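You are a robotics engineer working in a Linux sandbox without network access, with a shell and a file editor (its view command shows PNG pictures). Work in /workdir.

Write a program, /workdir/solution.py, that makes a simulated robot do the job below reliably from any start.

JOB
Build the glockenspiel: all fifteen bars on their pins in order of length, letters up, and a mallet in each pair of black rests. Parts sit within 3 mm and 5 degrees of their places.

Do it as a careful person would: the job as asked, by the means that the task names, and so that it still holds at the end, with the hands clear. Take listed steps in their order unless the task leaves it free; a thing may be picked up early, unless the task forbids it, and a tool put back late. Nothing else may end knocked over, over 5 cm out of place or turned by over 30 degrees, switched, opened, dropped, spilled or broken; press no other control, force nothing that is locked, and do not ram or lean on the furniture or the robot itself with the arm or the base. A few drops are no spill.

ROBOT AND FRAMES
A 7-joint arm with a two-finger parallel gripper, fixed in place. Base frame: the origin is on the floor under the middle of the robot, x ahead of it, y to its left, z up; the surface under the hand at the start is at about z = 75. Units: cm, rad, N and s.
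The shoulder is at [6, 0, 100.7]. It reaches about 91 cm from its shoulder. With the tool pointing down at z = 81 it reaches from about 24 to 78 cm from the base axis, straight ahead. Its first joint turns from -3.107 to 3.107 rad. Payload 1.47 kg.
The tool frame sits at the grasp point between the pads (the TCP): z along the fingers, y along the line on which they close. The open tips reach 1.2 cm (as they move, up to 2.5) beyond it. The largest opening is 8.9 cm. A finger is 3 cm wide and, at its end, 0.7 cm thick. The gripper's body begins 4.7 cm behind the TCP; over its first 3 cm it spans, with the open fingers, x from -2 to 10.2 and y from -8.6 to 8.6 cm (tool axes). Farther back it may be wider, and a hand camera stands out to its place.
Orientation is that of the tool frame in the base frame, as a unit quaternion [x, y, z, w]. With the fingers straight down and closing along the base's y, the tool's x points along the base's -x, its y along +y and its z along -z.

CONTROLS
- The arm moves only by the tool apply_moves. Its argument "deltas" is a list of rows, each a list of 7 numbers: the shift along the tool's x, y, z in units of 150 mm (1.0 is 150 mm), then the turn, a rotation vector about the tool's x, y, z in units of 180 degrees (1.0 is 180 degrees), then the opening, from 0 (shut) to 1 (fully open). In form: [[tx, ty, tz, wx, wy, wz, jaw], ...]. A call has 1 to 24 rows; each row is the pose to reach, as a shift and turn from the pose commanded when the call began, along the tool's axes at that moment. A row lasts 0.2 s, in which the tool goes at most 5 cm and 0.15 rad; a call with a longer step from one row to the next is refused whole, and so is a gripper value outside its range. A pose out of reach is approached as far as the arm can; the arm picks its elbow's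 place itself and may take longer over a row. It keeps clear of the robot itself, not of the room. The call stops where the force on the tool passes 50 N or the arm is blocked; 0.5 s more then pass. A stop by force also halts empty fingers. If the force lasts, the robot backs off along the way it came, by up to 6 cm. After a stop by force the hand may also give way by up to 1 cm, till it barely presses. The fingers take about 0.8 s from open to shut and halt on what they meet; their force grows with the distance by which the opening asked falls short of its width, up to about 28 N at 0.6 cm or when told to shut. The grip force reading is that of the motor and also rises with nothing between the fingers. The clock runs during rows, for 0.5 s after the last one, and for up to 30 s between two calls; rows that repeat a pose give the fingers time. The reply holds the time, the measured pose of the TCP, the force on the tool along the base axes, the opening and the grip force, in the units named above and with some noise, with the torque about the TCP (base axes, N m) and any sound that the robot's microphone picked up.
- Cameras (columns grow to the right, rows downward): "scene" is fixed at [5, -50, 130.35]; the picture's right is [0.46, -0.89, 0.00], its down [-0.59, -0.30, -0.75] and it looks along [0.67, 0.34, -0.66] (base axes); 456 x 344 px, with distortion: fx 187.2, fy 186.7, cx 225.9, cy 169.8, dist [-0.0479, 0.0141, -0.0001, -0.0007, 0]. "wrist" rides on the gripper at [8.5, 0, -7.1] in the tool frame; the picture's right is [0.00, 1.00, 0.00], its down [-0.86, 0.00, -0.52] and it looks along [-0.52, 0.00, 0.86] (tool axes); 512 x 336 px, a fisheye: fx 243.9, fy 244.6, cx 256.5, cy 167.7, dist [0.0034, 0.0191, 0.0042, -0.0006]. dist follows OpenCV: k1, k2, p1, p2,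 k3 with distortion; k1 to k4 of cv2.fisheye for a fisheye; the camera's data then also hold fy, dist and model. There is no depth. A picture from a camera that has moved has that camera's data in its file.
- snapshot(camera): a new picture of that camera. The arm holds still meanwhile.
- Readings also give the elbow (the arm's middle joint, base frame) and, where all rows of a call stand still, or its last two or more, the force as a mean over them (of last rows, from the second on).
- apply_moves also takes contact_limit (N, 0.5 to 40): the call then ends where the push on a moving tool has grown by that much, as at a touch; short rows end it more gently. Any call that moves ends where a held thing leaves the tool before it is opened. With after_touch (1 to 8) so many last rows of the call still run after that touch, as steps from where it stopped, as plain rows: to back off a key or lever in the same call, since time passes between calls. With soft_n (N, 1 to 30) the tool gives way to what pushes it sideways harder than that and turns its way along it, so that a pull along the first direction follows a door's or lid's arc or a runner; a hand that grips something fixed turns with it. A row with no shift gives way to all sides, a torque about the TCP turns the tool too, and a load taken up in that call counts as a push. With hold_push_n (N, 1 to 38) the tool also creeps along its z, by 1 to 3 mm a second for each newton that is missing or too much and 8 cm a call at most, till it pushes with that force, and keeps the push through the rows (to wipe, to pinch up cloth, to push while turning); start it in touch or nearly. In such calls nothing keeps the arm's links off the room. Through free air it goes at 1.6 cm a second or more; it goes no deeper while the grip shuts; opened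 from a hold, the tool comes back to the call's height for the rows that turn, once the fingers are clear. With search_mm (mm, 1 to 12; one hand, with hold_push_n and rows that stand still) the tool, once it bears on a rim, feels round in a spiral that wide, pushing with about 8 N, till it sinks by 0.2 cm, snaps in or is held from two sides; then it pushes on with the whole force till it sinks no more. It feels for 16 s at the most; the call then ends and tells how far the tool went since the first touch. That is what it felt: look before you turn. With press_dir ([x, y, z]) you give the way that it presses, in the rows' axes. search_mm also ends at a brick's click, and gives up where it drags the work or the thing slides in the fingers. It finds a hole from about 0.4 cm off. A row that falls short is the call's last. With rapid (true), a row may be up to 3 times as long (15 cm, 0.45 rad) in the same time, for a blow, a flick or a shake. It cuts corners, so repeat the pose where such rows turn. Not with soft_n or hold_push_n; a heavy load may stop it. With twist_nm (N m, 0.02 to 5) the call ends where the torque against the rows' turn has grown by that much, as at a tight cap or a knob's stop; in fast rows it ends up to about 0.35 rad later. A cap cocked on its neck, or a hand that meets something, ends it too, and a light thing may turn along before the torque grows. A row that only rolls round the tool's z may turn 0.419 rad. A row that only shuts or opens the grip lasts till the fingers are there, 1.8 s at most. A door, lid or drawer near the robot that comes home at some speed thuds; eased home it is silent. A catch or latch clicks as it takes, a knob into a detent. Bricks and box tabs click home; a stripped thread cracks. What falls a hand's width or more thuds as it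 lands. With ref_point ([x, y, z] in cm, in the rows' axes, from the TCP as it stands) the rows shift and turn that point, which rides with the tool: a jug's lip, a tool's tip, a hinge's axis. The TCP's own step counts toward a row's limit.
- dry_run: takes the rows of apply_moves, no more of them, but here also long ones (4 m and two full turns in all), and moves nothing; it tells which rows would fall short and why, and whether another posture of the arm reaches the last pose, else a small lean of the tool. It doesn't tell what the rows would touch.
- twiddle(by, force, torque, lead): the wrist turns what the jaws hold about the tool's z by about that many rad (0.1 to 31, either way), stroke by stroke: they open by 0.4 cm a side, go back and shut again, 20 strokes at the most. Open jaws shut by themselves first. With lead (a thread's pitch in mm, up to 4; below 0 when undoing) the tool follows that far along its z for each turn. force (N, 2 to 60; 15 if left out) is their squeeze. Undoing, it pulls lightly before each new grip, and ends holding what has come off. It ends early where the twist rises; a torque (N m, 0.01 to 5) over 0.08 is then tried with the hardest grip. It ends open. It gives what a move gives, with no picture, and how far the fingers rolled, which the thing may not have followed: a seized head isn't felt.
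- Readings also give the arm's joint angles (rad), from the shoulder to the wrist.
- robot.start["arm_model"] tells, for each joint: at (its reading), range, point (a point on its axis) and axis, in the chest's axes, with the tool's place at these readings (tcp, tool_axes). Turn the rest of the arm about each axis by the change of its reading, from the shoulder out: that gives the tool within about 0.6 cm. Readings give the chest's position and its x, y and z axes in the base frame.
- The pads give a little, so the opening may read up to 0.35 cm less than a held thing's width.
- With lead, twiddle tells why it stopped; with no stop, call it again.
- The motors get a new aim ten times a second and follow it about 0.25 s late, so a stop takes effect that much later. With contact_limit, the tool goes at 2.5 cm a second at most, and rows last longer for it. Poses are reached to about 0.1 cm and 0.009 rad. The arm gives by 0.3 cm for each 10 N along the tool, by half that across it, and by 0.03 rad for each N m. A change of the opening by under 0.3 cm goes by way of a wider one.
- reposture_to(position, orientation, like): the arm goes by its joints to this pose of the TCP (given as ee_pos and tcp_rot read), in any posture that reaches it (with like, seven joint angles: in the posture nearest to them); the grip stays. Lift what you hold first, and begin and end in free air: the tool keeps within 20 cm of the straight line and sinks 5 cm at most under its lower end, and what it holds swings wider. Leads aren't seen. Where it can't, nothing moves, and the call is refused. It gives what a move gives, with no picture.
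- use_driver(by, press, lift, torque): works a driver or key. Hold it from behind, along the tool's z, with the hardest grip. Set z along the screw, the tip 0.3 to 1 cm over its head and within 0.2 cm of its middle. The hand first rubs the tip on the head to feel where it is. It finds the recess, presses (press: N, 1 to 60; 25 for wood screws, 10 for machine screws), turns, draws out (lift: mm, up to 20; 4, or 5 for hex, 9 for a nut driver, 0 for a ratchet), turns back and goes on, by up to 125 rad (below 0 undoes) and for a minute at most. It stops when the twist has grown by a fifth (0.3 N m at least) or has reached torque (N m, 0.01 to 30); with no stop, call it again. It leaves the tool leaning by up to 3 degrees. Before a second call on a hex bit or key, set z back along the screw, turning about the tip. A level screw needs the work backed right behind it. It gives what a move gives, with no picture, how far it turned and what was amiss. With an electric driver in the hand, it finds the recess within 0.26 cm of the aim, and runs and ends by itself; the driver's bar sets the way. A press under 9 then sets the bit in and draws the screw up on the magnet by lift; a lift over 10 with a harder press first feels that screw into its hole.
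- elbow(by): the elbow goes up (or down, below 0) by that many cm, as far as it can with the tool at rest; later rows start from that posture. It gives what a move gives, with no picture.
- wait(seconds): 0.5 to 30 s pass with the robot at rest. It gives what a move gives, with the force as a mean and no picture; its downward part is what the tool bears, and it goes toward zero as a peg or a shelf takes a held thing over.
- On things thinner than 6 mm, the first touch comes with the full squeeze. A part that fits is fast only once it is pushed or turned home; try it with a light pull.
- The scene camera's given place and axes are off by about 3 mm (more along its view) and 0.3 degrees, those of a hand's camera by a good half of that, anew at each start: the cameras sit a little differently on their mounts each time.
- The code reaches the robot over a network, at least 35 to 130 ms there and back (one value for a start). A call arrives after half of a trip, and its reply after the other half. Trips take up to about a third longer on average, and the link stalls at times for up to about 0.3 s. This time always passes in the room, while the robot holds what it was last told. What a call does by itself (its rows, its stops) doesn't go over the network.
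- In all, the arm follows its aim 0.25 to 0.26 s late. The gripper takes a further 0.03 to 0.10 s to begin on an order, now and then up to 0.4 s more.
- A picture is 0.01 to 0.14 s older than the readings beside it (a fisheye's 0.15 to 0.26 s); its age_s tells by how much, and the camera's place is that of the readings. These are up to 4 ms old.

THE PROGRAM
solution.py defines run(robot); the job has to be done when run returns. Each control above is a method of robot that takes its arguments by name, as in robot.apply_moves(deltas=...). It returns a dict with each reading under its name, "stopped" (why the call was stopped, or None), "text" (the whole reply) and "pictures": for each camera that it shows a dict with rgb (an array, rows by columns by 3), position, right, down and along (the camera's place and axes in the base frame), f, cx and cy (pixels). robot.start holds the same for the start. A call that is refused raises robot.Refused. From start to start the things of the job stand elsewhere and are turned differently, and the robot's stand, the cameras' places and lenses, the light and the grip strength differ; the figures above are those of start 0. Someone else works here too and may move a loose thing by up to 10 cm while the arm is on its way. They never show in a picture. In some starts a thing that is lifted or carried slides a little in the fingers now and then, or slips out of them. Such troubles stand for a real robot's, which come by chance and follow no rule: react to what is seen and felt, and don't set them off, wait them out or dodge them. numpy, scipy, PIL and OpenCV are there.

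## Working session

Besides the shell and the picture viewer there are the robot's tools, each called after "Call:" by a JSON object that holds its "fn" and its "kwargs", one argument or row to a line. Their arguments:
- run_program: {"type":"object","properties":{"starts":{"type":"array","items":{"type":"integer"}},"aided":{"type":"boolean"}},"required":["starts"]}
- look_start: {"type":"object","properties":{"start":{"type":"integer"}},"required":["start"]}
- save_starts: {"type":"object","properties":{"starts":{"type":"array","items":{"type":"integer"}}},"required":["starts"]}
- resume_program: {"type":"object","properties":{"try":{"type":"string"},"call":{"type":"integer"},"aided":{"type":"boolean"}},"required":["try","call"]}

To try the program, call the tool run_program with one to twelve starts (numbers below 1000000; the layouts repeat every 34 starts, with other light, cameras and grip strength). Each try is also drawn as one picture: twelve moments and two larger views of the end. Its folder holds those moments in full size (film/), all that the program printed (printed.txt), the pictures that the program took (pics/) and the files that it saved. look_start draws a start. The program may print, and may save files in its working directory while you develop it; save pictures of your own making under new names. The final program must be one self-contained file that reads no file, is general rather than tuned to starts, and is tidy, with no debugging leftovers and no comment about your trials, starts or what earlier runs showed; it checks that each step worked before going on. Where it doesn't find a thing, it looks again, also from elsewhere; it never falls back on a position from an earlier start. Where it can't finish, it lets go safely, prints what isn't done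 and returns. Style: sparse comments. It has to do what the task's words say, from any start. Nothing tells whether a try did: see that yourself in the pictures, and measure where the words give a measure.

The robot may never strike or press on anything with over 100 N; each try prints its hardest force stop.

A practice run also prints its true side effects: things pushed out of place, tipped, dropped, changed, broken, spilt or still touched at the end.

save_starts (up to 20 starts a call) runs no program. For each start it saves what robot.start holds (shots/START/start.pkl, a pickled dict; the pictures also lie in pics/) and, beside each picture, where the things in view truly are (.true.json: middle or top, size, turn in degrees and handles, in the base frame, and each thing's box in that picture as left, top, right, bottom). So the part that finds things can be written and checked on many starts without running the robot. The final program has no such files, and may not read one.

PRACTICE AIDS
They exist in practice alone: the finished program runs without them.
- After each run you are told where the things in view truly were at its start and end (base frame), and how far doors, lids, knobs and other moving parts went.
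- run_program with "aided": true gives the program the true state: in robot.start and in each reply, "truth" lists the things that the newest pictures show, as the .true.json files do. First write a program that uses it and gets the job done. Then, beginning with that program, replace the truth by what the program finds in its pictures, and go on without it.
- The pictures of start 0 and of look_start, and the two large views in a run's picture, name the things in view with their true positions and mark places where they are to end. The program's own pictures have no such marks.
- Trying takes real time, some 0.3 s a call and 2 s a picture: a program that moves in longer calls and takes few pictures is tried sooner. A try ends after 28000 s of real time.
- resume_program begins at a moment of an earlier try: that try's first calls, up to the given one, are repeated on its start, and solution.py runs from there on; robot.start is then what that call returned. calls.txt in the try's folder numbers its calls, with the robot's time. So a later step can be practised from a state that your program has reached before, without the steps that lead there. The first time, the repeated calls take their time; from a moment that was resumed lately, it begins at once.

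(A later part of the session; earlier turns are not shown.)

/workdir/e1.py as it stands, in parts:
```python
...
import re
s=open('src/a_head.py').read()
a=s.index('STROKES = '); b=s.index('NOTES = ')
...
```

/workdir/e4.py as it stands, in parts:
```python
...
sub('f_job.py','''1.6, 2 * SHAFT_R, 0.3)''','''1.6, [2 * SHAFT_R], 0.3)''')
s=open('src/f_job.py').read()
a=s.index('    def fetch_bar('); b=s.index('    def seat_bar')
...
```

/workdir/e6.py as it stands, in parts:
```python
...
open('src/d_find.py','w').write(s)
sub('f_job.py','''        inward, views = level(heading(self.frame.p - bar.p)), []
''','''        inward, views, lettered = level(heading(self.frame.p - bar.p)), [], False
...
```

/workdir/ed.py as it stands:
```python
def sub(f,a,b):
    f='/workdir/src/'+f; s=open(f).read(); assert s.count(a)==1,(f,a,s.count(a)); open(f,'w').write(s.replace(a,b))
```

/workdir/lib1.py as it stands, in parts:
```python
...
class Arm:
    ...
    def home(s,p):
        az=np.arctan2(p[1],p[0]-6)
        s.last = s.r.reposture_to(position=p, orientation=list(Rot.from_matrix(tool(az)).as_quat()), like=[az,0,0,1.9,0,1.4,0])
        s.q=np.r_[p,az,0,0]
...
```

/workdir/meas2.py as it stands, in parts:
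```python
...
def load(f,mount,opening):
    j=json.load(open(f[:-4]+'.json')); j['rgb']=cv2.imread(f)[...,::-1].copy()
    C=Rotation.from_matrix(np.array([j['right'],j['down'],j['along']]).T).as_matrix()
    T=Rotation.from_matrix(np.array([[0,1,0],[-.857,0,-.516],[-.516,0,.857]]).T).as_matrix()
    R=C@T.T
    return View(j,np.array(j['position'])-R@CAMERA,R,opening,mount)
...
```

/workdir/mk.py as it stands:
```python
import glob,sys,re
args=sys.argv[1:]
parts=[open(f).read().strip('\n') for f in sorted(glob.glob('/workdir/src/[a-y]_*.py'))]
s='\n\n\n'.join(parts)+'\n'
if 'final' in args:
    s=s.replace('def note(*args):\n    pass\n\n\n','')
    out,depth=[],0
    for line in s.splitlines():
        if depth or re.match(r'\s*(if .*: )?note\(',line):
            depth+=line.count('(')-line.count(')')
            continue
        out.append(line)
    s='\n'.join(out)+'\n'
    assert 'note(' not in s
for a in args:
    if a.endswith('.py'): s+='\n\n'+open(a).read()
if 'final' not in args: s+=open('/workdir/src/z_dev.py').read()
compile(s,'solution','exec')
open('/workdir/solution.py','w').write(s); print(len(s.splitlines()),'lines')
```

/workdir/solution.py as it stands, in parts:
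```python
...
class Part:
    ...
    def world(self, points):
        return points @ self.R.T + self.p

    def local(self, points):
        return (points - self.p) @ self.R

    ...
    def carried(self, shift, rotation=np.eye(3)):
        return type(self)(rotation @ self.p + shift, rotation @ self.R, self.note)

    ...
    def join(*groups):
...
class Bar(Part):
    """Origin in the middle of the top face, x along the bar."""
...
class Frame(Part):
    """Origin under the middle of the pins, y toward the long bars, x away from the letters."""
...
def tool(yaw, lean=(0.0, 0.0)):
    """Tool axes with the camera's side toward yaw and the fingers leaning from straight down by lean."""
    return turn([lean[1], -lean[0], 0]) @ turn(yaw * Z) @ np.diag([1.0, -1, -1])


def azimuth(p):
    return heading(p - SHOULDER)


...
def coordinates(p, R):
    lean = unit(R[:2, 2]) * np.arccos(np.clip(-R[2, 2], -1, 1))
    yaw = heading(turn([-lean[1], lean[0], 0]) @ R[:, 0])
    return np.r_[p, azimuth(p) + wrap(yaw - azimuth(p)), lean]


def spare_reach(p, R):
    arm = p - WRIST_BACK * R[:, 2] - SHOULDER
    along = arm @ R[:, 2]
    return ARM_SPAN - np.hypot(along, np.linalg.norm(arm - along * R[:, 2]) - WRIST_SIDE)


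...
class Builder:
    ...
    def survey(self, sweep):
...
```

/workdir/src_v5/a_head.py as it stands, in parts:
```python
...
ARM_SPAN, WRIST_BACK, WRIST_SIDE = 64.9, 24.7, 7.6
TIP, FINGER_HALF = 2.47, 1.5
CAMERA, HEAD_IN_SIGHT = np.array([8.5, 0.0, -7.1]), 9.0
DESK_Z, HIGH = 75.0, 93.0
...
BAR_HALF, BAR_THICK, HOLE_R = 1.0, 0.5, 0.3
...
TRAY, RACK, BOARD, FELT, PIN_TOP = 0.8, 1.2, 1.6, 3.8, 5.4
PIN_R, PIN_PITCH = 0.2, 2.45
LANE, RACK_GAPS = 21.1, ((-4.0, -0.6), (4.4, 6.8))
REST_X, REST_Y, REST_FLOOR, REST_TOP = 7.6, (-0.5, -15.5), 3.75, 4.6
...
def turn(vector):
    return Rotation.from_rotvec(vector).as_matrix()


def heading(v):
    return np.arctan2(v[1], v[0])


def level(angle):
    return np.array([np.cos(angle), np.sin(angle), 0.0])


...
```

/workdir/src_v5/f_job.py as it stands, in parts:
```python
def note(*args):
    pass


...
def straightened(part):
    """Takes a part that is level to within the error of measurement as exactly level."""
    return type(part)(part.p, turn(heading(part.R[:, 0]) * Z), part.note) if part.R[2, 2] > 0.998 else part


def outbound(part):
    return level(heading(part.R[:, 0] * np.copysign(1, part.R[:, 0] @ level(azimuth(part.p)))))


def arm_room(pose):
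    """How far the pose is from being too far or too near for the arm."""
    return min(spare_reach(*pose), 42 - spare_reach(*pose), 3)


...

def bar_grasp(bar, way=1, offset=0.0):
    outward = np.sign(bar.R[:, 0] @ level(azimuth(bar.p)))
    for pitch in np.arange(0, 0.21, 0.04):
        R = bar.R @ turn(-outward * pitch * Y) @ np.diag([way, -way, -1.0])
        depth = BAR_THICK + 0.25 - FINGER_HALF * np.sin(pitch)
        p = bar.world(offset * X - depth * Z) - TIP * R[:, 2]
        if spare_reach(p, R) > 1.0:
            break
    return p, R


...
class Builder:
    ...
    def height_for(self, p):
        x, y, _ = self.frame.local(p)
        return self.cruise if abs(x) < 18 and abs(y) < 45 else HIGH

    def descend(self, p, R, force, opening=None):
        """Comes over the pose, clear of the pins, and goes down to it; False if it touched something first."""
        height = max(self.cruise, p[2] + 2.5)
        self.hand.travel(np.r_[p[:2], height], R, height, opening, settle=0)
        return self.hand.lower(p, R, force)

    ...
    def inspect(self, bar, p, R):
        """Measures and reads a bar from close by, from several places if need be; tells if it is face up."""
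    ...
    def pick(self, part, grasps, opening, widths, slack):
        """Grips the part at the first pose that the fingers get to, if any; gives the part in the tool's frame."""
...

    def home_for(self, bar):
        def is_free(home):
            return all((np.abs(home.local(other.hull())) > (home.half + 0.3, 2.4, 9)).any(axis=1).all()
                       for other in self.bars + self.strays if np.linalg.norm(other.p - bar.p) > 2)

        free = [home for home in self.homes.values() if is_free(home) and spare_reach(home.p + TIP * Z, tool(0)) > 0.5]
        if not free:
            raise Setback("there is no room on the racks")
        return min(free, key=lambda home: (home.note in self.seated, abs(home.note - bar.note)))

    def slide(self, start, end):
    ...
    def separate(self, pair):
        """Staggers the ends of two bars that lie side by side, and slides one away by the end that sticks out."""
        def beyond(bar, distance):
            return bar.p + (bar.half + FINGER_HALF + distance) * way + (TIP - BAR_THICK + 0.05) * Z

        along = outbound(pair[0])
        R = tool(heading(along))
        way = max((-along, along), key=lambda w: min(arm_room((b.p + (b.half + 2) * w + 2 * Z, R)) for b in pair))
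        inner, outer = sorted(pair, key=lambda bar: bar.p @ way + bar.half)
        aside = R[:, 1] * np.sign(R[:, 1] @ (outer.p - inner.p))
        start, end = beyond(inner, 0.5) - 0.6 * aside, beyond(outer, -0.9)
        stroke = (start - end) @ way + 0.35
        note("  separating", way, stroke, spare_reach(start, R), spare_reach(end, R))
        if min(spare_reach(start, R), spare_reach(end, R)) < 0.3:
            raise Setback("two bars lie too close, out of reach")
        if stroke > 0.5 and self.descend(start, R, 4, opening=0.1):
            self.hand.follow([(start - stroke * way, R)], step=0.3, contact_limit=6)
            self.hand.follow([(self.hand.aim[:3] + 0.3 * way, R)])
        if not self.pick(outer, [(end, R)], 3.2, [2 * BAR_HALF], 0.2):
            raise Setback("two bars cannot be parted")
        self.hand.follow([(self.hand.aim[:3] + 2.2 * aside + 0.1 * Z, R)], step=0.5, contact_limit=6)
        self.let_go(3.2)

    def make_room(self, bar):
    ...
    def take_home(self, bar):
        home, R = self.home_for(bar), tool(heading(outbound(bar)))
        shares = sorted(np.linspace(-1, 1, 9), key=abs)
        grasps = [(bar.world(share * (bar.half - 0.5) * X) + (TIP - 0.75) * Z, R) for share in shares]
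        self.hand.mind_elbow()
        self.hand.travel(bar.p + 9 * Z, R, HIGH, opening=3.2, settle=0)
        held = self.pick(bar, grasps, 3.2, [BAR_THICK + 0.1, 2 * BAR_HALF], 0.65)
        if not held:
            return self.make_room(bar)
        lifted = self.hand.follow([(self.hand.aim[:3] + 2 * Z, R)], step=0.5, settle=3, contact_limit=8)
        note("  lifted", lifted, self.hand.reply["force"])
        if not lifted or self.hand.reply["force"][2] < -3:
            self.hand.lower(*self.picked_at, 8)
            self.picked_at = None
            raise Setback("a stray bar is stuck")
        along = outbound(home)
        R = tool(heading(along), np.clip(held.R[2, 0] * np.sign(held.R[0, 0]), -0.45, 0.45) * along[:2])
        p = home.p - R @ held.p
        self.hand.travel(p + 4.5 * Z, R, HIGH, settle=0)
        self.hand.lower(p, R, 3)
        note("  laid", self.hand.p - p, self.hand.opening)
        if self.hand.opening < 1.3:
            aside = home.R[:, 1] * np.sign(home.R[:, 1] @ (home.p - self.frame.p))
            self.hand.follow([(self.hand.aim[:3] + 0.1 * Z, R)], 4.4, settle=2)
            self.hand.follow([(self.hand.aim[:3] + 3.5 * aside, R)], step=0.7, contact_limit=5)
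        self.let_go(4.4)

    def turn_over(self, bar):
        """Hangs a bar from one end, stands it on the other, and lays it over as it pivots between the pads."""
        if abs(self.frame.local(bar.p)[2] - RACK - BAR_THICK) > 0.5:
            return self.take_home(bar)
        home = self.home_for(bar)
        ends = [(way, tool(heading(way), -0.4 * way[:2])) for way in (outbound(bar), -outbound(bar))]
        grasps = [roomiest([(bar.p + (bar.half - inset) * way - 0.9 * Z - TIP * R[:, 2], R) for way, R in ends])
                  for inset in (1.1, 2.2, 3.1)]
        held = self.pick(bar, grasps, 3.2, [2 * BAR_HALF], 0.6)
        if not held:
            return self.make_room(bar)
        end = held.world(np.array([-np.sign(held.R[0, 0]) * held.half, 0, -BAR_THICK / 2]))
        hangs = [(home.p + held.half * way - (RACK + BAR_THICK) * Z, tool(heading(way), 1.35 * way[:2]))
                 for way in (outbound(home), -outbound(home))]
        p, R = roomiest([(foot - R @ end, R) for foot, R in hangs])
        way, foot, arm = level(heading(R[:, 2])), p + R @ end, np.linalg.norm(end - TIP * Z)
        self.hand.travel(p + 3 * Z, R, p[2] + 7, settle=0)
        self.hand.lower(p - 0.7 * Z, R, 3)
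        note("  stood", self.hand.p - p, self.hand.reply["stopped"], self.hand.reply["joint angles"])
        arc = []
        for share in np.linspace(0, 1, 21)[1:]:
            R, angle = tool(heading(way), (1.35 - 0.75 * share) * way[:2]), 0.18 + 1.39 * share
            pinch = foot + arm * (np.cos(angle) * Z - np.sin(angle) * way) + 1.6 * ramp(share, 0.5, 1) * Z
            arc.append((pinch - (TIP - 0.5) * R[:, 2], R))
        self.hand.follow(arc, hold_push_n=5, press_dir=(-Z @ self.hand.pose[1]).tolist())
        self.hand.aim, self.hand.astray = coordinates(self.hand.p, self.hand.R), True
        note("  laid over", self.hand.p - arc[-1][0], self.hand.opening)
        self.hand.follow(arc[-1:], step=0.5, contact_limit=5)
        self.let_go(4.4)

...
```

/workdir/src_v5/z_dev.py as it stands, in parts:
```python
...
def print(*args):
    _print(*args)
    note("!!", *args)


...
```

```bash
cd /workdir && python - <<'EOF'
import pickle,numpy as np
s=pickle.load(open('shots/0/start.pkl','rb'))
m=s['arm_model']; print(m.keys()); print(m['range'])
for d,k in (('027_start0',None),('022_start0',None),('032_start61',None),('027_start1',None)):
    N=open(f'runs/{d}/notes.txt').read().splitlines(); L=pickle.load(open(f'runs/{d}/log.pkl','rb'))
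    k=[int(l.split()[0]) for l in N if ' stood ' in l][0]
    g=max(int(l.split()[0]) for l in N if 'gripped' in l and int(l.split()[0])<k)
    print(d,L[g][2]['ee_pos'],L[g][2]['joint angles'],'->',L[k][2]['ee_pos'],L[k][2]['joint angles'])
EOF
```

```text
dict_keys(['at', 'range', 'point', 'axis', 'slides', 'tcp', 'tool_axes'])
[[-3.05433, 3.05433], [-2.02458, 2.05949], [-3.05433, 3.05433], [-0.05236, 3.15905], [-3.05433, 3.05433], [-1.65806, 3.10669], [-3.05433, 3.05433]]
027_start0 [54.37, 43.98, 79.45] [0.183, 0.852, 0.784, 1.649, -1.213, 0.85, -1.656] -> [59.6, 43.07, 84.33] [0.454, 0.777, 0.51, 1.854, -2.269, 1.208, 2.463]
022_start0 [38.75, 48.28, 79.46] [0.874, 0.536, 0.208, 1.902, -0.791, 0.677, -1.426] -> [45.75, 48.06, 86.26] [1.288, 0.641, -0.093, 1.887, -1.665, 1.173, 2.519]
032_start61 [52.85, -12.31, 79.45] [0.244, 0.646, -0.548, 1.738, 0.218, 1.236, -0.405] -> [47.42, -12.25, 83.98] [0.089, 1.548, -1.054, 0.489, 0.393, 2.583, 2.438]
027_start1 [53.44, 4.92, 78.95] [0.478, 0.26, -0.374, 2.386, 1.082, 0.36, 1.541] -> [60.81, 13.16, 91.06] [1.874, -1.412, -1.761, 2.515, -0.038, -0.496, -1.475]
```

```bash
cd /workdir && python - <<'EOF'
from ed import sub
import re
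s=open('src/f_job.py').read()
a=s.index('def arm_room(pose):'); b=s.index('def bar_grasp(')
s=s[:a]+'''def free_end(held):
    return held.world(np.array([-np.sign(held.R[0, 0]) * held.half, 0, -BAR_THICK / 2]))


'''+s[b:]
open('src/f_job.py','w').write(s)
sub('a_head.py','CAMERA, HEAD_IN_SIGHT =','HAND_CORNERS = np.array([[10.2, 0, -4.7], [-4, 0, -12], [-5, 0, -WRIST_BACK]])\nCAMERA, HEAD_IN_SIGHT =')
sub('a_head.py','LANE, RACK_GAPS = 21.1,','TRAY_EDGE, LANE, RACK_GAPS = 18.0, 21.1,')
sub('f_job.py','abs(x) < 18 and abs(y) < 45','abs(x) < TRAY_EDGE and abs(y) < 45')
sub('f_job.py','''    def descend(self, p, R, force, opening=None):
''','''    def strain(self, pose):
        """How far the pose goes past the arm's easy range, or takes the hand low over the desk beyond the tray."""
        p, R = pose
        corners = p + HAND_CORNERS @ R.T - self.frame.p
        overhang = (corners @ self.outward - 0.7 * corners[:, 2]).max() - TRAY_EDGE
        twist, spare = abs(coordinates(p, R)[3] - azimuth(p)), spare_reach(p, R)
        return max(0, overhang, 10 * (twist - 2.85), 1 - spare, spare - 41)

    def descend(self, p, R, force, opening=None):
''')
sub('f_job.py','''    def home_for(self, bar):
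''','''    def end_grasp(self, bar, inset):
        ends = [(way, tool(heading(way), -0.4 * way[:2])) for way in (outbound(bar), -outbound(bar))]
        return min([(bar.p + (bar.half - inset) * way - 0.9 * Z - TIP * R[:, 2], R) for way, R in ends],
                   key=self.strain)

    def stand_pose(self, held, home):
        hangs = [(home.p + held.half * way - (RACK + BAR_THICK) * Z, tool(heading(way), 1.35 * way[:2]))
                 for way in (outbound(home), -outbound(home))]
        return min([(foot - R @ free_end(held), R) for foot, R in hangs], key=self.strain)

    def turning_strain(self, bar, home):
        p, R = self.end_grasp(bar, 1.1)
        return max(self.strain((p, R)), self.strain(self.stand_pose(bar.carried(-R.T @ p, R.T), home)))

    def home_for(self, bar):
        """A free place on the rack that suits this bar, best of all one where it could be turned over."""
''')
sub('f_job.py','''        return min(free, key=lambda home: (home.note in self.seated, abs(home.note - bar.note)))
''','''        free.sort(key=lambda home: (home.note in self.seated, abs(home.note - bar.note)))
        rack = [home for home in free if abs((home.p - free[0].p) @ self.outward) < 4]
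        return min(rack, key=lambda home: self.turning_strain(Bar(home.p, home.R, bar.note), home))
''')
sub('f_job.py','''        way = max((-along, along), key=lambda w: min(arm_room((b.p + (b.half + 2) * w + 2 * Z, R)) for b in pair))
''','''        way = min((-along, along), key=lambda w: max(self.strain((b.p + (b.half + 2) * w + 2 * Z, R)) for b in pair))
''')
sub('f_job.py','''        along = outbound(home)
        R = tool(heading(along), np.clip(held.R[2, 0] * np.sign(held.R[0, 0]), -0.45, 0.45) * along[:2])
        p = home.p - R @ held.p
''','''        lean = np.clip(held.R[2, 0] * np.sign(held.R[0, 0]), -0.45, 0.45)
        tools = [tool(heading(way), lean * way[:2]) for way in (outbound(home), -outbound(home))]
        p, R = min([(home.p - R @ held.p, R) for R in tools], key=self.strain)
''')
s=open('src/f_job.py').read()
a=s.index('        if abs(self.frame.local(bar.p)[2] - RACK - BAR_THICK) > 0.5:'); b=s.index('        way, foot, arm = level(')
s=s[:a]+'''        home = self.home_for(bar)
        note("  turning", self.frame.local(bar.p), self.frame.local(home.p), self.turning_strain(bar, home))
        if abs(self.frame.local(bar.p)[2] - RACK - BAR_THICK) > 0.5 or self.turning_strain(bar, home) > 0.5:
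            return self.take_home(bar)
        held = self.pick(bar, [self.end_grasp(bar, inset) for inset in (1.1, 2.2, 3.1)], 3.2, [2 * BAR_HALF], 0.6)
        if not held:
            return self.make_room(bar)
        (p, R), end = self.stand_pose(held, home), free_end(held)
'''+s[b:]
open('src/f_job.py','w').write(s)
EOF
python mk.py final && cat > t30.py <<'EOF'
import json,glob,numpy as np
from solution import *
import solution
class B(Builder):
    def __init__(s): pass
seen=set()
for d in sorted(glob.glob('runs/03[236]_start*')+glob.glob('runs/01[2345]_start*')):
    pass
slots=[(-2.2,y,n) for n,y in zip(range(8),(-25,35.2,-40.3,25,-30.1,40.3,-35.2,30.1))]+[(12.3,y,n) for n,y in zip(range(8,15),(-35.2,40.3,-30.1,25,-40.3,35.2,-25))]
for (x,y,yaw) in ((46.35,18,0),(42.2,30.2,.785),(36.35,33,0),(36.35,18,0),(36.35,23,0),(36.35,28,0),(41.35,28,0),(41.35,18,0)):
    b=B(); b.frame=Frame((x,y,75.8),turn(yaw*Z)); out=[]
    for sx,sy,n in sorted(slots):
        bar=Bar(b.frame.world(np.array([sx,sy,1.7])),b.frame.R,n)
        p,R=b.end_grasp(bar,1.1); h=b.stand_pose(bar.carried(-R.T@p,R.T),bar)
        w=lambda R:'o' if R[:,1]@b.frame.R[:,1]<0 else 'i'
        out.append(f'{sy:.0f}:{w(R)}{b.strain((p,R)):.0f}{w(h[1])}{b.strain(h):.0f}')
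    print(x,y,' '.join(out[:8]),'|',' '.join(out[8:]))
EOF
python t30.py
```

```text
1329 lines
46.35 18 -40:o0i0 -35:o0i0 -30:o0i0 -25:o0i1 25:o0o0 30:i0o0 35:i0o0 40:i0o0 | -40:i0o0 -35:i0o0 -30:i0o0 -25:i1o0 25:i0o0 35:i0o0 40:i0o0
42.2 30.2 -40:i0o0 -35:i0o0 -30:o0o0 -25:o0o0 25:o0o0 30:o0o0 35:o0o0 40:o0o0 | -40:i0o0 -35:i0o0 -30:i0o0 -25:i0o0 25:i0o0 35:i0o0 40:i0o0
36.35 33 -40:o0i0 -35:o0i2 -30:o0i2 -25:o0i0 25:i0o0 30:i0o0 35:i0o0 40:i3o3 | -40:i1o2 -35:i3o2 -30:i2o2 -25:i1o2 25:i0o0 35:i3o1 40:i7o6
36.35 18 -40:o0i0 -35:o0i0 -30:o0i0 -25:o0i0 25:o0o0 30:o0o0 35:o0o0 40:i0o0 | -40:i0o0 -35:i0o0 -30:i0o1 -25:i1o2 25:i0o0 35:i0o0 40:i0o0
36.35 23 -40:o0i0 -35:o0i0 -30:o0i0 -25:o0i2 25:o0o0 30:o0o0 35:i0o0 40:i0o0 | -40:i0o0 -35:i1o1 -30:i2o2 -25:i2o2 25:i0o0 35:i0o0 40:i0o0
36.35 28 -40:o0i0 -35:o0i0 -30:o0i2 -25:o0i2 25:o0o0 30:i0o0 35:i0o0 40:i0o0 | -40:i0o1 -35:i2o2 -30:i2o2 -25:i2o2 25:i0o0 35:i0o0 40:i2o1
41.35 28 -40:o0i0 -35:o0i1 -30:o0i2 -25:o0i2 25:i0o0 30:i0o0 35:i0o0 40:i0o0 | -40:i0o0 -35:i1o0 -30:i2o0 -25:i2o0 25:i0o0 35:i0o0 40:i5o3
41.35 18 -40:o0i0 -35:o0i0 -30:o0i0 -25:o0i1 25:o0o0 30:o0o0 35:i0o0 40:i0o0 | -40:i0o0 -35:i0o0 -30:i0o0 -25:i1o0 25:i0o0 35:i0o0 40:i0o0
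```

```bash
cd /workdir && python - <<'EOF'
from ed import sub
sub('f_job.py','''        if abs(self.frame.local(bar.p)[2] - RACK - BAR_THICK) > 0.5 or self.turning_strain(bar, home) > 0.5:
''','''        awkward = self.turning_strain(bar, home) > 0.5 and np.linalg.norm(bar.p - home.p) > 2.5
        if awkward or abs(self.frame.local(bar.p)[2] - RACK - BAR_THICK) > 0.5:
''')
EOF
cat > x4.py <<'EOF'
_fetch = Builder.fetch_bar
_flipped = set()


def _fetch_and_flip(self, bar):
    n = int(round(bar.note))
    if n not in _flipped and n in (14, 11, 10, 12, 0, 6, 13) and spare_reach(*bar_grasp(straightened(bar))) > 1:
        p, R = bar_grasp(straightened(bar), np.sign(bar.R[:, 0] @ outbound(bar)))
        bar, up = self.inspect(straightened(bar), p + 5.5 * Z, R)
        self.homes.setdefault(bar.note, bar)
        note("!! FLIP", n)
        _flipped.add(n)
        self.failures.pop()
        home = self.home_for
        self.home_for = lambda b: bar
        try:
            self.turn_over(bar)
        finally:
            self.home_for = home
        return None
    return _fetch(self, bar)


Builder.fetch_bar = _fetch_and_flip
EOF
python mk.py x4.py
```

```text
1441 lines
```

Call:
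{"fn": "run_program", "kwargs": {
  "starts": [0,1,2,4]
}}

```text
start 0: the program ran to its end; ended at 1643 s after 1008 calls; force stops 0; side effects: none; picture: runs/039_start0/film.png
truly, at the start (base frame, cm): glockenspiel frame middle [45.8, 18.0, 78.5], turned -90.0 degrees; chime bar middle [44.1, -7.0, 77.2], turned -93.0 degrees; chime bar middle [44.1, 53.2, 77.2], turned -88.0 degrees; chime bar middle [44.1, -22.3, 77.2], turned -90.0 degrees; chime bar middle [44.1, 43.0, 77.2], turned -92.0 degrees; chime bar middle [44.1, -12.1, 77.2], turned -87.0 degrees; chime bar middle [44.1, 58.3, 77.2], turned -89.0 degrees; chime bar middle [44.1, -17.2, 77.2], turned -91.0 degrees; chime bar middle [44.1, 48.1, 77.2], turned -93.0 degrees; chime bar middle [58.6, -17.2, 77.2], turned -88.0 degrees; chime bar middle [58.6, 58.3, 77.2], turned -90.0 degrees; chime bar middle [58.6, -12.1, 77.2], turned -92.0 degrees; chime bar middle [58.6, 43.0, 77.2], turned -87.0 degrees; chime bar middle [58.6, -22.3, 77.2], turned -89.0 degrees; chime bar middle [58.6, 53.2, 77.2], turned -91.0 degrees; chime bar middle [58.6, -7.0, 77.2], turned -93.0 degrees
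truly, at the end (base frame, cm): glockenspiel frame middle [45.8, 18.0, 78.5], turned -90.0 degrees; chime bar middle [46.3, 35.1, 79.8], turned -90.0 degrees; chime bar middle [46.4, 32.7, 79.8], turned -90.0 degrees; chime bar middle [46.4, 30.2, 79.8], turned -90.0 degrees; chime bar middle [46.4, 27.8, 79.8], turned -90.0 degrees; chime bar middle [46.3, 25.3, 79.8], turned -90.0 degrees; chime bar middle [46.4, 22.9, 79.8], turned -90.0 degrees; chime bar middle [46.3, 20.5, 79.8], turned -90.0 degrees; chime bar middle [46.4, 18.0, 79.8], turned -90.0 degrees; chime bar middle [46.4, 15.5, 79.8], turned -90.0 degrees; chime bar middle [46.4, 13.0, 79.8], turned -90.0 degrees; chime bar middle [57.5, -22.3, 77.2], turned -89.0 degrees; chime bar middle [46.4, 8.2, 79.8], turned -90.0 degrees; chime bar middle [46.4, 5.7, 79.8], turned -90.0 degrees; chime bar middle [46.3, 3.3, 79.8], turned -90.0 degrees; chime bar middle [58.9, -22.3, 77.7], turned 91.0 degrees
Setback: stopped in row 9: the held thing left the tool; the commanded pose is now the measured one
Setback: stopped in row 10: the held thing left the tool; the commanded pose is now the measured one
Setback: a bar is not where it was
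Setback: a bar is not where it was
Setback: a bar is not where it was
Setback: a bar is not where it was
Setback: a bar is not where it was
Setback: a bar is not where it was
Setback: a bar is not where it was
Setback: a bar is not where it was
Setback: a bar is not where it was
Setback: a bar is not where it was
Setback: a bar is not where it was
Setback: a bar is not where it was
Setback: a bar is not where it was
Setback: a bar is not where it was
Setback: a bar is not where it was
Setback: a bar is not where it was
Not in place: the 9.8 cm bar F, the 8.0 cm bar C

start 1: the program ran to its end; ended at 1234 s after 660 calls; force stops 0; side effects: none; picture: runs/039_start1/film.png
truly, at the start (base frame, cm): glockenspiel frame middle [41.8, 29.8, 78.5], turned -45.0 degrees; chime bar middle [58.2, 10.9, 77.2], turned -48.0 degrees; chime bar middle [15.7, 53.5, 77.2], turned -43.0 degrees; chime bar middle [69.0, 0.0, 77.2], turned -45.0 degrees; chime bar middle [22.9, 46.3, 77.2], turned -47.0 degrees; chime bar middle [61.8, 7.2, 77.2], turned -42.0 degrees; chime bar middle [12.1, 57.1, 77.2], turned -44.0 degrees; chime bar middle [65.4, 3.6, 77.2], turned -46.0 degrees; chime bar middle [19.3, 49.9, 77.2], turned -48.0 degrees; chime bar middle [75.7, 13.9, 77.2], turned -43.0 degrees; chime bar middle [22.4, 67.3, 77.2], turned -45.0 degrees; chime bar middle [72.1, 17.5, 77.2], turned -47.0 degrees; chime bar middle [33.2, 56.5, 77.2], turned -42.0 degrees; chime bar middle [79.3, 10.3, 77.2], turned -44.0 degrees; chime bar middle [26.0, 63.7, 77.2], turned -46.0 degrees; chime bar middle [68.5, 21.1, 77.2], turned -48.0 degrees
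truly, at the end (base frame, cm): glockenspiel frame middle [41.8, 29.8, 78.5], turned -45.0 degrees; chime bar middle [30.1, 42.3, 79.8], turned -45.0 degrees; chime bar middle [31.8, 40.5, 79.8], turned -45.0 degrees; chime bar middle [33.6, 38.8, 79.8], turned -45.0 degrees; chime bar middle [35.3, 37.0, 79.8], turned -45.0 degrees; chime bar middle [37.0, 35.3, 79.8], turned -45.0 degrees; chime bar middle [38.7, 33.6, 79.8], turned -45.0 degrees; chime bar middle [40.5, 31.8, 79.8], turned -45.0 degrees; chime bar middle [42.2, 30.2, 79.8], turned -45.0 degrees; chime bar middle [44.0, 28.4, 79.8], turned -45.0 degrees; chime bar middle [45.7, 26.7, 79.8], turned -45.0 degrees; chime bar middle [47.4, 25.0, 79.8], turned -45.0 degrees; chime bar middle [49.1, 23.3, 79.8], turned -45.0 degrees; chime bar middle [50.8, 21.4, 79.8], turned -45.0 degrees; chime bar middle [52.6, 19.7, 79.8], turned -45.0 degrees; chime bar middle [54.3, 18.0, 79.8], turned -45.0 degrees
Setback: a bar cannot be gripped
Setback: the arm fell short
The glockenspiel is built.

start 2: the program ran to its end; ended at 1679 s after 969 calls; force stops 0; side effects: none; picture: runs/039_start2/film.png
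truly, at the start (base frame, cm): glockenspiel frame middle [35.8, 33.0, 78.5], turned -90.0 degrees; chime bar middle [34.1, 8.0, 77.2], turned -93.0 degrees; chime bar middle [34.1, 68.2, 77.2], turned -88.0 degrees; chime bar middle [34.1, -7.3, 77.2], turned -90.0 degrees; chime bar middle [34.1, 58.0, 77.2], turned -92.0 degrees; chime bar middle [34.1, 2.9, 77.2], turned -87.0 degrees; chime bar middle [34.1, 73.3, 77.2], turned -89.0 degrees; chime bar middle [34.1, -2.2, 77.2], turned -91.0 degrees; chime bar middle [34.1, 63.1, 77.2], turned -93.0 degrees; chime bar middle [48.6, -2.2, 77.2], turned -88.0 degrees; chime bar middle [48.6, 73.3, 77.2], turned -90.0 degrees; chime bar middle [48.6, 2.9, 77.2], turned -92.0 degrees; chime bar middle [48.6, 58.0, 77.2], turned -87.0 degrees; chime bar middle [48.6, -7.3, 77.2], turned -89.0 degrees; chime bar middle [48.6, 68.2, 77.2], turned -91.0 degrees; chime bar middle [48.6, 8.0, 77.2], turned -93.0 degrees
truly, at the end (base frame, cm): glockenspiel frame middle [35.8, 33.0, 78.5], turned -90.0 degrees; chime bar middle [36.3, 50.1, 79.8], turned -90.0 degrees; chime bar middle [36.3, 47.7, 79.8], turned -90.0 degrees; chime bar middle [36.4, 45.2, 79.8], turned -90.0 degrees; chime bar middle [36.4, 42.7, 79.8], turned -90.0 degrees; chime bar middle [36.4, 40.3, 79.8], turned -90.0 degrees; chime bar middle [36.3, 37.9, 79.8], turned -90.0 degrees; chime bar middle [36.4, 35.4, 79.8], turned -90.0 degrees; chime bar middle [36.3, 33.0, 79.8], turned -90.0 degrees; chime bar middle [36.3, 30.5, 79.8], turned -90.0 degrees; chime bar middle [36.3, 28.2, 79.8], turned -90.0 degrees; chime bar middle [36.4, 25.6, 79.8], turned -90.0 degrees; chime bar middle [36.4, 23.2, 79.8], turned -90.0 degrees; chime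 bar middle [36.3, 20.7, 79.8], turned -90.0 degrees; chime bar middle [36.2, 18.3, 79.8], turned -90.0 degrees; chime bar middle [36.3, 15.9, 79.8], turned -91.0 degrees
Setback: a bar cannot be gripped
Setback: a bar is not where it was
The glockenspiel is built.

start 4: the program ran to its end; ended at 1231 s after 654 calls; force stops 0; side effects: none; picture: runs/039_start4/film.png
truly, at the start (base frame, cm): glockenspiel frame middle [35.8, 18.0, 78.5], turned -90.0 degrees; chime bar middle [34.1, -7.0, 77.2], turned -93.0 degrees; chime bar middle [34.1, 53.2, 77.2], turned -88.0 degrees; chime bar middle [34.1, -22.3, 77.2], turned -90.0 degrees; chime bar middle [34.1, 43.0, 77.2], turned -92.0 degrees; chime bar middle [34.1, -12.1, 77.2], turned -87.0 degrees; chime bar middle [34.1, 58.3, 77.2], turned -89.0 degrees; chime bar middle [34.1, -17.2, 77.2], turned -91.0 degrees; chime bar middle [34.1, 48.1, 77.2], turned -93.0 degrees; chime bar middle [48.6, -17.2, 77.2], turned -88.0 degrees; chime bar middle [48.6, 58.3, 77.2], turned -90.0 degrees; chime bar middle [48.6, -12.1, 77.2], turned -92.0 degrees; chime bar middle [48.6, 43.0, 77.2], turned -87.0 degrees; chime bar middle [48.6, -22.3, 77.2], turned -89.0 degrees; chime bar middle [48.6, 53.2, 77.2], turned -91.0 degrees; chime bar middle [48.6, -7.0, 77.2], turned -93.0 degrees
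truly, at the end (base frame, cm): glockenspiel frame middle [35.6, 17.9, 78.5], turned -91.0 degrees; chime bar middle [33.3, 53.3, 77.2], turned 92.0 degrees; chime bar middle [36.3, 32.5, 79.8], turned -91.0 degrees; chime bar middle [36.2, 30.1, 79.8], turned -91.0 degrees; chime bar middle [36.1, 27.7, 79.8], turned -91.0 degrees; chime bar middle [36.1, 25.2, 79.8], turned -91.0 degrees; chime bar middle [36.2, 22.8, 79.8], turned -91.0 degrees; chime bar middle [35.2, -17.2, 77.2], turned -91.0 degrees; chime bar middle [36.0, 17.8, 79.8], turned -91.0 degrees; chime bar middle [36.1, 15.4, 79.8], turned -91.0 degrees; chime bar middle [36.0, 13.1, 79.8], turned -91.0 degrees; chime bar middle [49.2, 39.7, 76.0], turned -89.0 degrees; chime bar middle [46.9, 39.9, 77.0], turned -108.0 degrees; chime bar middle [48.6, -22.3, 77.2], turned -89.0 degrees; chime bar middle [49.0, 53.4, 77.2], turned -92.0 degrees; chime bar middle [48.1, 45.4, 77.2], turned -90.0 degrees
Setback: the grip missed
Setback: the grip missed
Setback: the grip missed
Setback: the grip missed
Setback: a bar's letter cannot be read
Setback: a bar's letter cannot be read
Not in place: the 16.0 cm bar C, the 11.6 cm bar B, the 9.8 cm bar F, the 9.2 cm bar G, the 8.7 cm bar A, the 8.2 cm bar B, the 8.0 cm bar C, a mallet, a mallet
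```

```bash
cd /workdir && cp final_v4.py.txt solution.py && cat > ev2.sh <<'EOF'
awk -v a=${2:-0} -v b=${3:-9999} '$1>=a && $1<=b' runs/$1/notes.txt | grep -E "!!|separ|survey|strays|turning|laid|stood|gap|touched" | sed -E 's/survey.*\] (\[[0-9, ]*\]) \{[^}]*\} (\[[^]]*\]).*/survey \2/; s/array//g; s/ !!//; s/Setback: //; s/ stopped in row.*/ STOP/; s/touched \[ *[^ ]+ +[^ ]+ +([^] ]+) *\].*/t\1/; s/([0-9]\.[0-9])[0-9]+/\1/g; s/ +/ /g' | cut -c1-${4:-95} | tr '\n' ';'; echo
EOF
chmod +x ev2.sh; ./ev2.sh 039_start4
```

```text
 30 survey [ 3.0 -0.0 11. 13.9 7.0 4.0 9.9 1.0 6.0 13.0 7.9 5. 2.0 9.1 11.9]; 43 FLIP 0; 43 turning [ -2.2 -25.0 1.7] [ -2.2 -25.0 1.7] 0.7; 49 stood [ 0.0 -0.0 0.0] STOP; 50 gap 5.4 True None [0.3, 0.2, -0.4, 2.1, 0.0, 1.3, 2.9]; 50 laid over [-2.1 0.1 5.0] 2.0; 58 FLIP 11; 58 turning [12.3 24.9 1.7] [12.3 24.9 1.7] 0; 61 t0.3; 66 stood [-0.0 0.0 -0.1 ] STOP; 67 gap 0.8 False None [0.3, 0.5, 0.6, 2.0, -1.4, 0.7, 1.9]; 67 laid over [0.1 0.0 0.7] 1.9; 75 FLIP 14; 75 turning [ 12.2 -25. 1.6] [ 12.2 -25. 1.6] 1.9; 78 t0.6; 80 t0.9; 82 t0.3; 87 stood [-0.0 -0.2 2.0] STOP; 88 laid over [ 2.9 -0.3 4.2] 1.9; 93 gap 0.8 False None [-1.1, -0.4, 0.5, 2.9, -0.8, -0.8, 0.6]; 118 FLIP 10; 118 turning [ 12.2 -30.1 1.7] [ 12.2 -30.1 1.7] 1.2; 121 t0.2; 126 stood [-0.0 -0.0 -0. ] STOP; 127 gap 1.8 True None [1.5, -0.1, -2.0, 2.8, -0.3, -0.3, -0.1]; 127 laid over [ 0.5 -0.1 1.7 ] 2.0; 146 FLIP 6; 146 turning [ -2.3 -35.1 1.7] [ -2.3 -35.1 1.7] 0; 148 t0.3; 153 stood [-0.0 -0.0 -0.0] STOP; 154 gap 2.7 True None [-0.0, 0.3, -0.3, 2.0, -0.0, 1.2, 2.8]; 154 laid over [-1.0 0.0 2.4] 2.0; 162 FLIP 13; 162 turning [12.3 35.1 1.7] [12.3 35.1 1.7] 0; 165 t0.5; 170 stood [0.0 0.0 0.0] STOP; 171 laid over [-0.0 0.0 0.4] 2.0; 223 FLIP 12; 223 turning [ 12.2 -40.3 1.6] [ 12.2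 -40.3 1.6] 0; 226 t0.5; 231 stood [0.0 0.0 0.1] STOP; 232 gap 1.4 True None [1.2, -0.4, -2.1, 2.6, -0.8, -0.1, -0.1]; 232 laid over [0.4 0.0 1.3] 2.0; 252 strays [(([ 10.7, -24.6, 1.4]), 8.0, ([-0.2 , -0. , 0.9])), (([ 10.8, -24.6, 1.4]), 7.9, (; 252 survey [ 0.0 10.9 9.8 6.0 13.0 11.9 ]; 257 t0.5; 262 laid [0.0 0.0 0.0] 2.0; 283 survey [ 0.0 10.9 9.8 6.0 13.9 12.9 11.9]; 289 turning [ -1.7 -25.1 1.6] [-2.2 35.1 1.7] 0; 294 stood [ 0.0 -0.0 -0.0] STOP; 295 gap 3.4 True None [0.5, 0.7, 0.9, 1.8, -1.3, 1.1, 2.1]; 295 laid over [ 1.4 -0.0 3.1] 2.0; 307 turning [13.1 25.1 1.7] [12.2 24.9 1.7] 0; 310 t0.6; 312 t0.9; 318 stood [-0.0 -0.0 -0.0] STOP; 319 gap 0.9 False None [0.7, 0.4, 0.1, 2.0, -1.2, 0.5, 1.8]; 319 laid over [0.3 0.0 0.9] 1.9; 331 turning [ 12.7 -30.0 1.8 ] [12.2 24.9 1.7] 0.2; 334 t0.4; 339 stood [ 0. -0.0 -0.0] STOP; 340 gap 1.3 True None [-1.3, -0.6, 2.2, 2.1, -0.2, 0.2, 1.2]; 340 laid over [0.3 0.0 1.2] 2.0; 352 turning [ -3.0 -35.1 1.7] [ -2.2 -35.2 1.7] 0; 354 t0.6; 356 t0.9; 362 stood [ 0.1 -0.0 0.0] STOP; 363 gap 2.3 True None [0.6, 0.6, -1.1, 2.1, 0.3, 1.3, 2.4]; 363 laid over [-0.7 0.0 2.2] 1.9; 375 turning [ 12.4 -35.1 1.8 ] [12.2 24.9 1.7] 0; 378 t0.6; 380 t0.8; 386 gap 0.7 False STOP; 386 stood [-0.0 0.7 1.8] STOP; 387 gap 2.1 True None [1.0, 0.8, 0.0, 1.4, 2.1, -0.7, -1.3]; 387 laid over [0.6 0.8 1.8] 2.0; 390 gap 0.6 False None [0.9, 0.7, 0.2, 1.3, 2.2, -0.8, -1.5]; 391 gap 0.6 False None [0.8, 0.7, 0.3, 1.2, 2.2, -1.0, -1.7]; 392 gap 0.9 False None [0.8, 0.0, 0.3, 1.9, 2.4, -0.9, -1.7]; 399 turning [13.4 35.2 1.8] [12.2 35.1 1.7] 0; 402 t0.8; 408 stood [-0.0 0.1 -0.0] STOP; 409 gap 1.0 False None [1.0, 0.7, 0.0, 1.6, -0.9, 0.7, 1.7]; 409 laid over [0.4 0.0 0.9] 2.0; 414 gap 0.8 False None [0.9, -0.4, 0.1, 2.3, -0.5, 0.9, 1.3]; 421 turning [ 13.1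 -40.1 1.8 ] [ 12.2 -40.3 1.6] 0; 424 t0.7; 426 t0.8; 432 stood [0.0 0.0 0.0] STOP; 433 gap 1.2 True None [0.7, 0.5, -1.2, 2.4, 1.8, 0.7, -2.0]; 433 laid over [ 0.4 -0.0 1.1] 2.0; 453 strays [(([11.6 , 26.9, 1.8]), 8.4, ([0., 0., 1.])), (([12.5, 24.0, 2. ]), 9.8, ([0., 0., ; 453 survey [ 5.9 0.0 13. 12.0]; 456 t0.5; 458 the grip missed; 476 survey [ 9.8 10.9 13.9 5.9 0.0 12.9 11.8]; 482 t0.5; 484 t0.4; 486 the grip missed; 504 strays [(([12.4, 23.6, 2. ]), 9.8, ([0., 0., 1.])), (([12.4, 23.6, 1.7]), 9.8, ([-0.0, -0.; 504 survey [11.0 14. 6.0 0.1 12.9 11.9]; 509 t0.4; 511 the grip missed; 529 strays [(([10.2, 25.4, 2.5]), 9.4, ([0.0, 0. , 1. ])), (([10.2, 25.2, 2.6]), 9.3, ([ 0.3, ; 529 survey [13.9 6.0 0.0 12.9 11.9 9.9]; 534 t0.2; 536 the grip missed; 554 strays [(([10.5, 25.2, 1.7]), 9.8, ([0., 0., 1.]))]; 554 survey [13.9 6.0 -0.0 12.9 11.9 9.8]; 557 t0.9; 559 t0.9; 561 t0.8; 563 t0.8; 565 t0.9; 565 separating [-1. -0.0 -0. ] -0.2 13.8 16.6; 588 survey [10.0 11.0 14. 5.9 0.0 13.0 11.9]; 596 a bar's letter cannot be read; 612 survey [10.0 10.9 13.9 6.1 0.0 12.9 12.0]; 618 a bar's letter cannot be read; 634 strays [(([12.7, 21.9, 0.4]), 9.7, ([ 0. , -0.0, 1. ])), (([12.8, 21.4, 0.4]), 10.0, ([0.0; 634 survey [11.0 13.8 6.0 0.0 12.9 11.9]; 639 t1.9; 641 t1.9; 643 t1.9; 645 t1.9; 647 t1.9; 654 Not in place: the 16.0 cm bar C, the 11.6 cm bar B, the 9.8 cm bar F, the 9.2 cm bar G, th;
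```

```bash
cd /workdir && ls && wc -l src/*.py && diff <(cat src_v5/f_job.py) <(cat src/f_job.py) | head -400
```

```text
cam0.py
dev.py
e1.py
e2.py
e3.py
e4.py
e5.py
e6.py
ed.py
ends.py
ev.sh
ev2.sh
final_v4.py.txt
fit0.py
geo.pkl
geo2.pkl
insp.pkl
lib0.py
lib1.py
mean.pkl
meas.py
meas2.py
mk.py
nt.sh
paths.pkl
pics
rep.py
runs
shots
show.py
solution.py
src
src_v1
src_v2
src_v3
src_v4
src_v5
start0
surv015.pkl
sv.py
t1.py
t10.py
t11.py
t12.py
t13.py
t14.py
t15.py
t16.py
t17.py
t18.py
t19.py
t2.py
t20.py
t21.py
t22.py
t23.py
t24.py
t25.py
t26.py
t27.py
t28.py
t3.py
t30.py
t4.py
t5.py
t6.py
t7.py
t8.py
t9.py
v
x1.py
x10.py
x2.py
x3.py
x4.py
x5.py
x6.py
x7.py
x8.py
x9.py
   77 src/a_head.py
  103 src/b_view.py
  179 src/c_parts.py
  249 src/d_find.py
  146 src/e_hand.py
  612 src/f_job.py
   50 src/z_dev.py
 1416 total
22,28c22,23
< def arm_room(pose):
<     """How far the pose is from being too far or too near for the arm."""
<     return min(spare_reach(*pose), 42 - spare_reach(*pose), 3)
< 
< 
< def roomiest(poses):
<     return max(poses, key=arm_room)
---
> def free_end(held):
>     return held.world(np.array([-np.sign(held.R[0, 0]) * held.half, 0, -BAR_THICK / 2]))
77c72,80
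<         return self.cruise if abs(x) < 18 and abs(y) < 45 else HIGH
---
>         return self.cruise if abs(x) < TRAY_EDGE and abs(y) < 45 else HIGH
> 
>     def strain(self, pose):
>         """How far the pose goes past the arm's easy range, or takes the hand low over the desk beyond the tray."""
>         p, R = pose
>         corners = p + HAND_CORNERS @ R.T - self.frame.p
>         overhang = (corners @ self.outward - 0.7 * corners[:, 2]).max() - TRAY_EDGE
>         twist, spare = abs(coordinates(p, R)[3] - azimuth(p)), spare_reach(p, R)
>         return max(0, overhang, 10 * (twist - 2.85), 1 - spare, spare - 41)
342a346,359
>     def end_grasp(self, bar, inset):
>         ends = [(way, tool(heading(way), -0.4 * way[:2])) for way in (outbound(bar), -outbound(bar))]
>         return min([(bar.p + (bar.half - inset) * way - 0.9 * Z - TIP * R[:, 2], R) for way, R in ends],
>                    key=self.strain)
> 
>     def stand_pose(self, held, home):
>         hangs = [(home.p + held.half * way - (RACK + BAR_THICK) * Z, tool(heading(way), 1.35 * way[:2]))
>                  for way in (outbound(home), -outbound(home))]
>         return min([(foot - R @ free_end(held), R) for foot, R in hangs], key=self.strain)
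> 
>     def turning_strain(self, bar, home):
>         p, R = self.end_grasp(bar, 1.1)
>         return max(self.strain((p, R)), self.strain(self.stand_pose(bar.carried(-R.T @ p, R.T), home)))
> 
343a361
>         """A free place on the rack that suits this bar, best of all one where it could be turned over."""
351c369,371
<         return min(free, key=lambda home: (home.note in self.seated, abs(home.note - bar.note)))
---
>         free.sort(key=lambda home: (home.note in self.seated, abs(home.note - bar.note)))
>         rack = [home for home in free if abs((home.p - free[0].p) @ self.outward) < 4]
>         return min(rack, key=lambda home: self.turning_strain(Bar(home.p, home.R, bar.note), home))
386c406
<         way = max((-along, along), key=lambda w: min(arm_room((b.p + (b.half + 2) * w + 2 * Z, R)) for b in pair))
---
>         way = min((-along, along), key=lambda w: max(self.strain((b.p + (b.half + 2) * w + 2 * Z, R)) for b in pair))
427,429c447,449
<         along = outbound(home)
<         R = tool(heading(along), np.clip(held.R[2, 0] * np.sign(held.R[0, 0]), -0.45, 0.45) * along[:2])
<         p = home.p - R @ held.p
---
>         lean = np.clip(held.R[2, 0] * np.sign(held.R[0, 0]), -0.45, 0.45)
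>         tools = [tool(heading(way), lean * way[:2]) for way in (outbound(home), -outbound(home))]
>         p, R = min([(home.p - R @ held.p, R) for R in tools], key=self.strain)
441,442d460
<         if abs(self.frame.local(bar.p)[2] - RACK - BAR_THICK) > 0.5:
<             return self.take_home(bar)
444,447c462,466
<         ends = [(way, tool(heading(way), -0.4 * way[:2])) for way in (outbound(bar), -outbound(bar))]
<         grasps = [roomiest([(bar.p + (bar.half - inset) * way - 0.9 * Z - TIP * R[:, 2], R) for way, R in ends])
<                   for inset in (1.1, 2.2, 3.1)]
<         held = self.pick(bar, grasps, 3.2, [2 * BAR_HALF], 0.6)
---
>         note("  turning", self.frame.local(bar.p), self.frame.local(home.p), self.turning_strain(bar, home))
>         awkward = self.turning_strain(bar, home) > 0.5 and np.linalg.norm(bar.p - home.p) > 2.5
>         if awkward or abs(self.frame.local(bar.p)[2] - RACK - BAR_THICK) > 0.5:
>             return self.take_home(bar)
>         held = self.pick(bar, [self.end_grasp(bar, inset) for inset in (1.1, 2.2, 3.1)], 3.2, [2 * BAR_HALF], 0.6)
450,453c469
<         end = held.world(np.array([-np.sign(held.R[0, 0]) * held.half, 0, -BAR_THICK / 2]))
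<         hangs = [(home.p + held.half * way - (RACK + BAR_THICK) * Z, tool(heading(way), 1.35 * way[:2]))
<                  for way in (outbound(home), -outbound(home))]
<         p, R = roomiest([(foot - R @ end, R) for foot, R in hangs])
---
>         (p, R), end = self.stand_pose(held, home), free_end(held)
```

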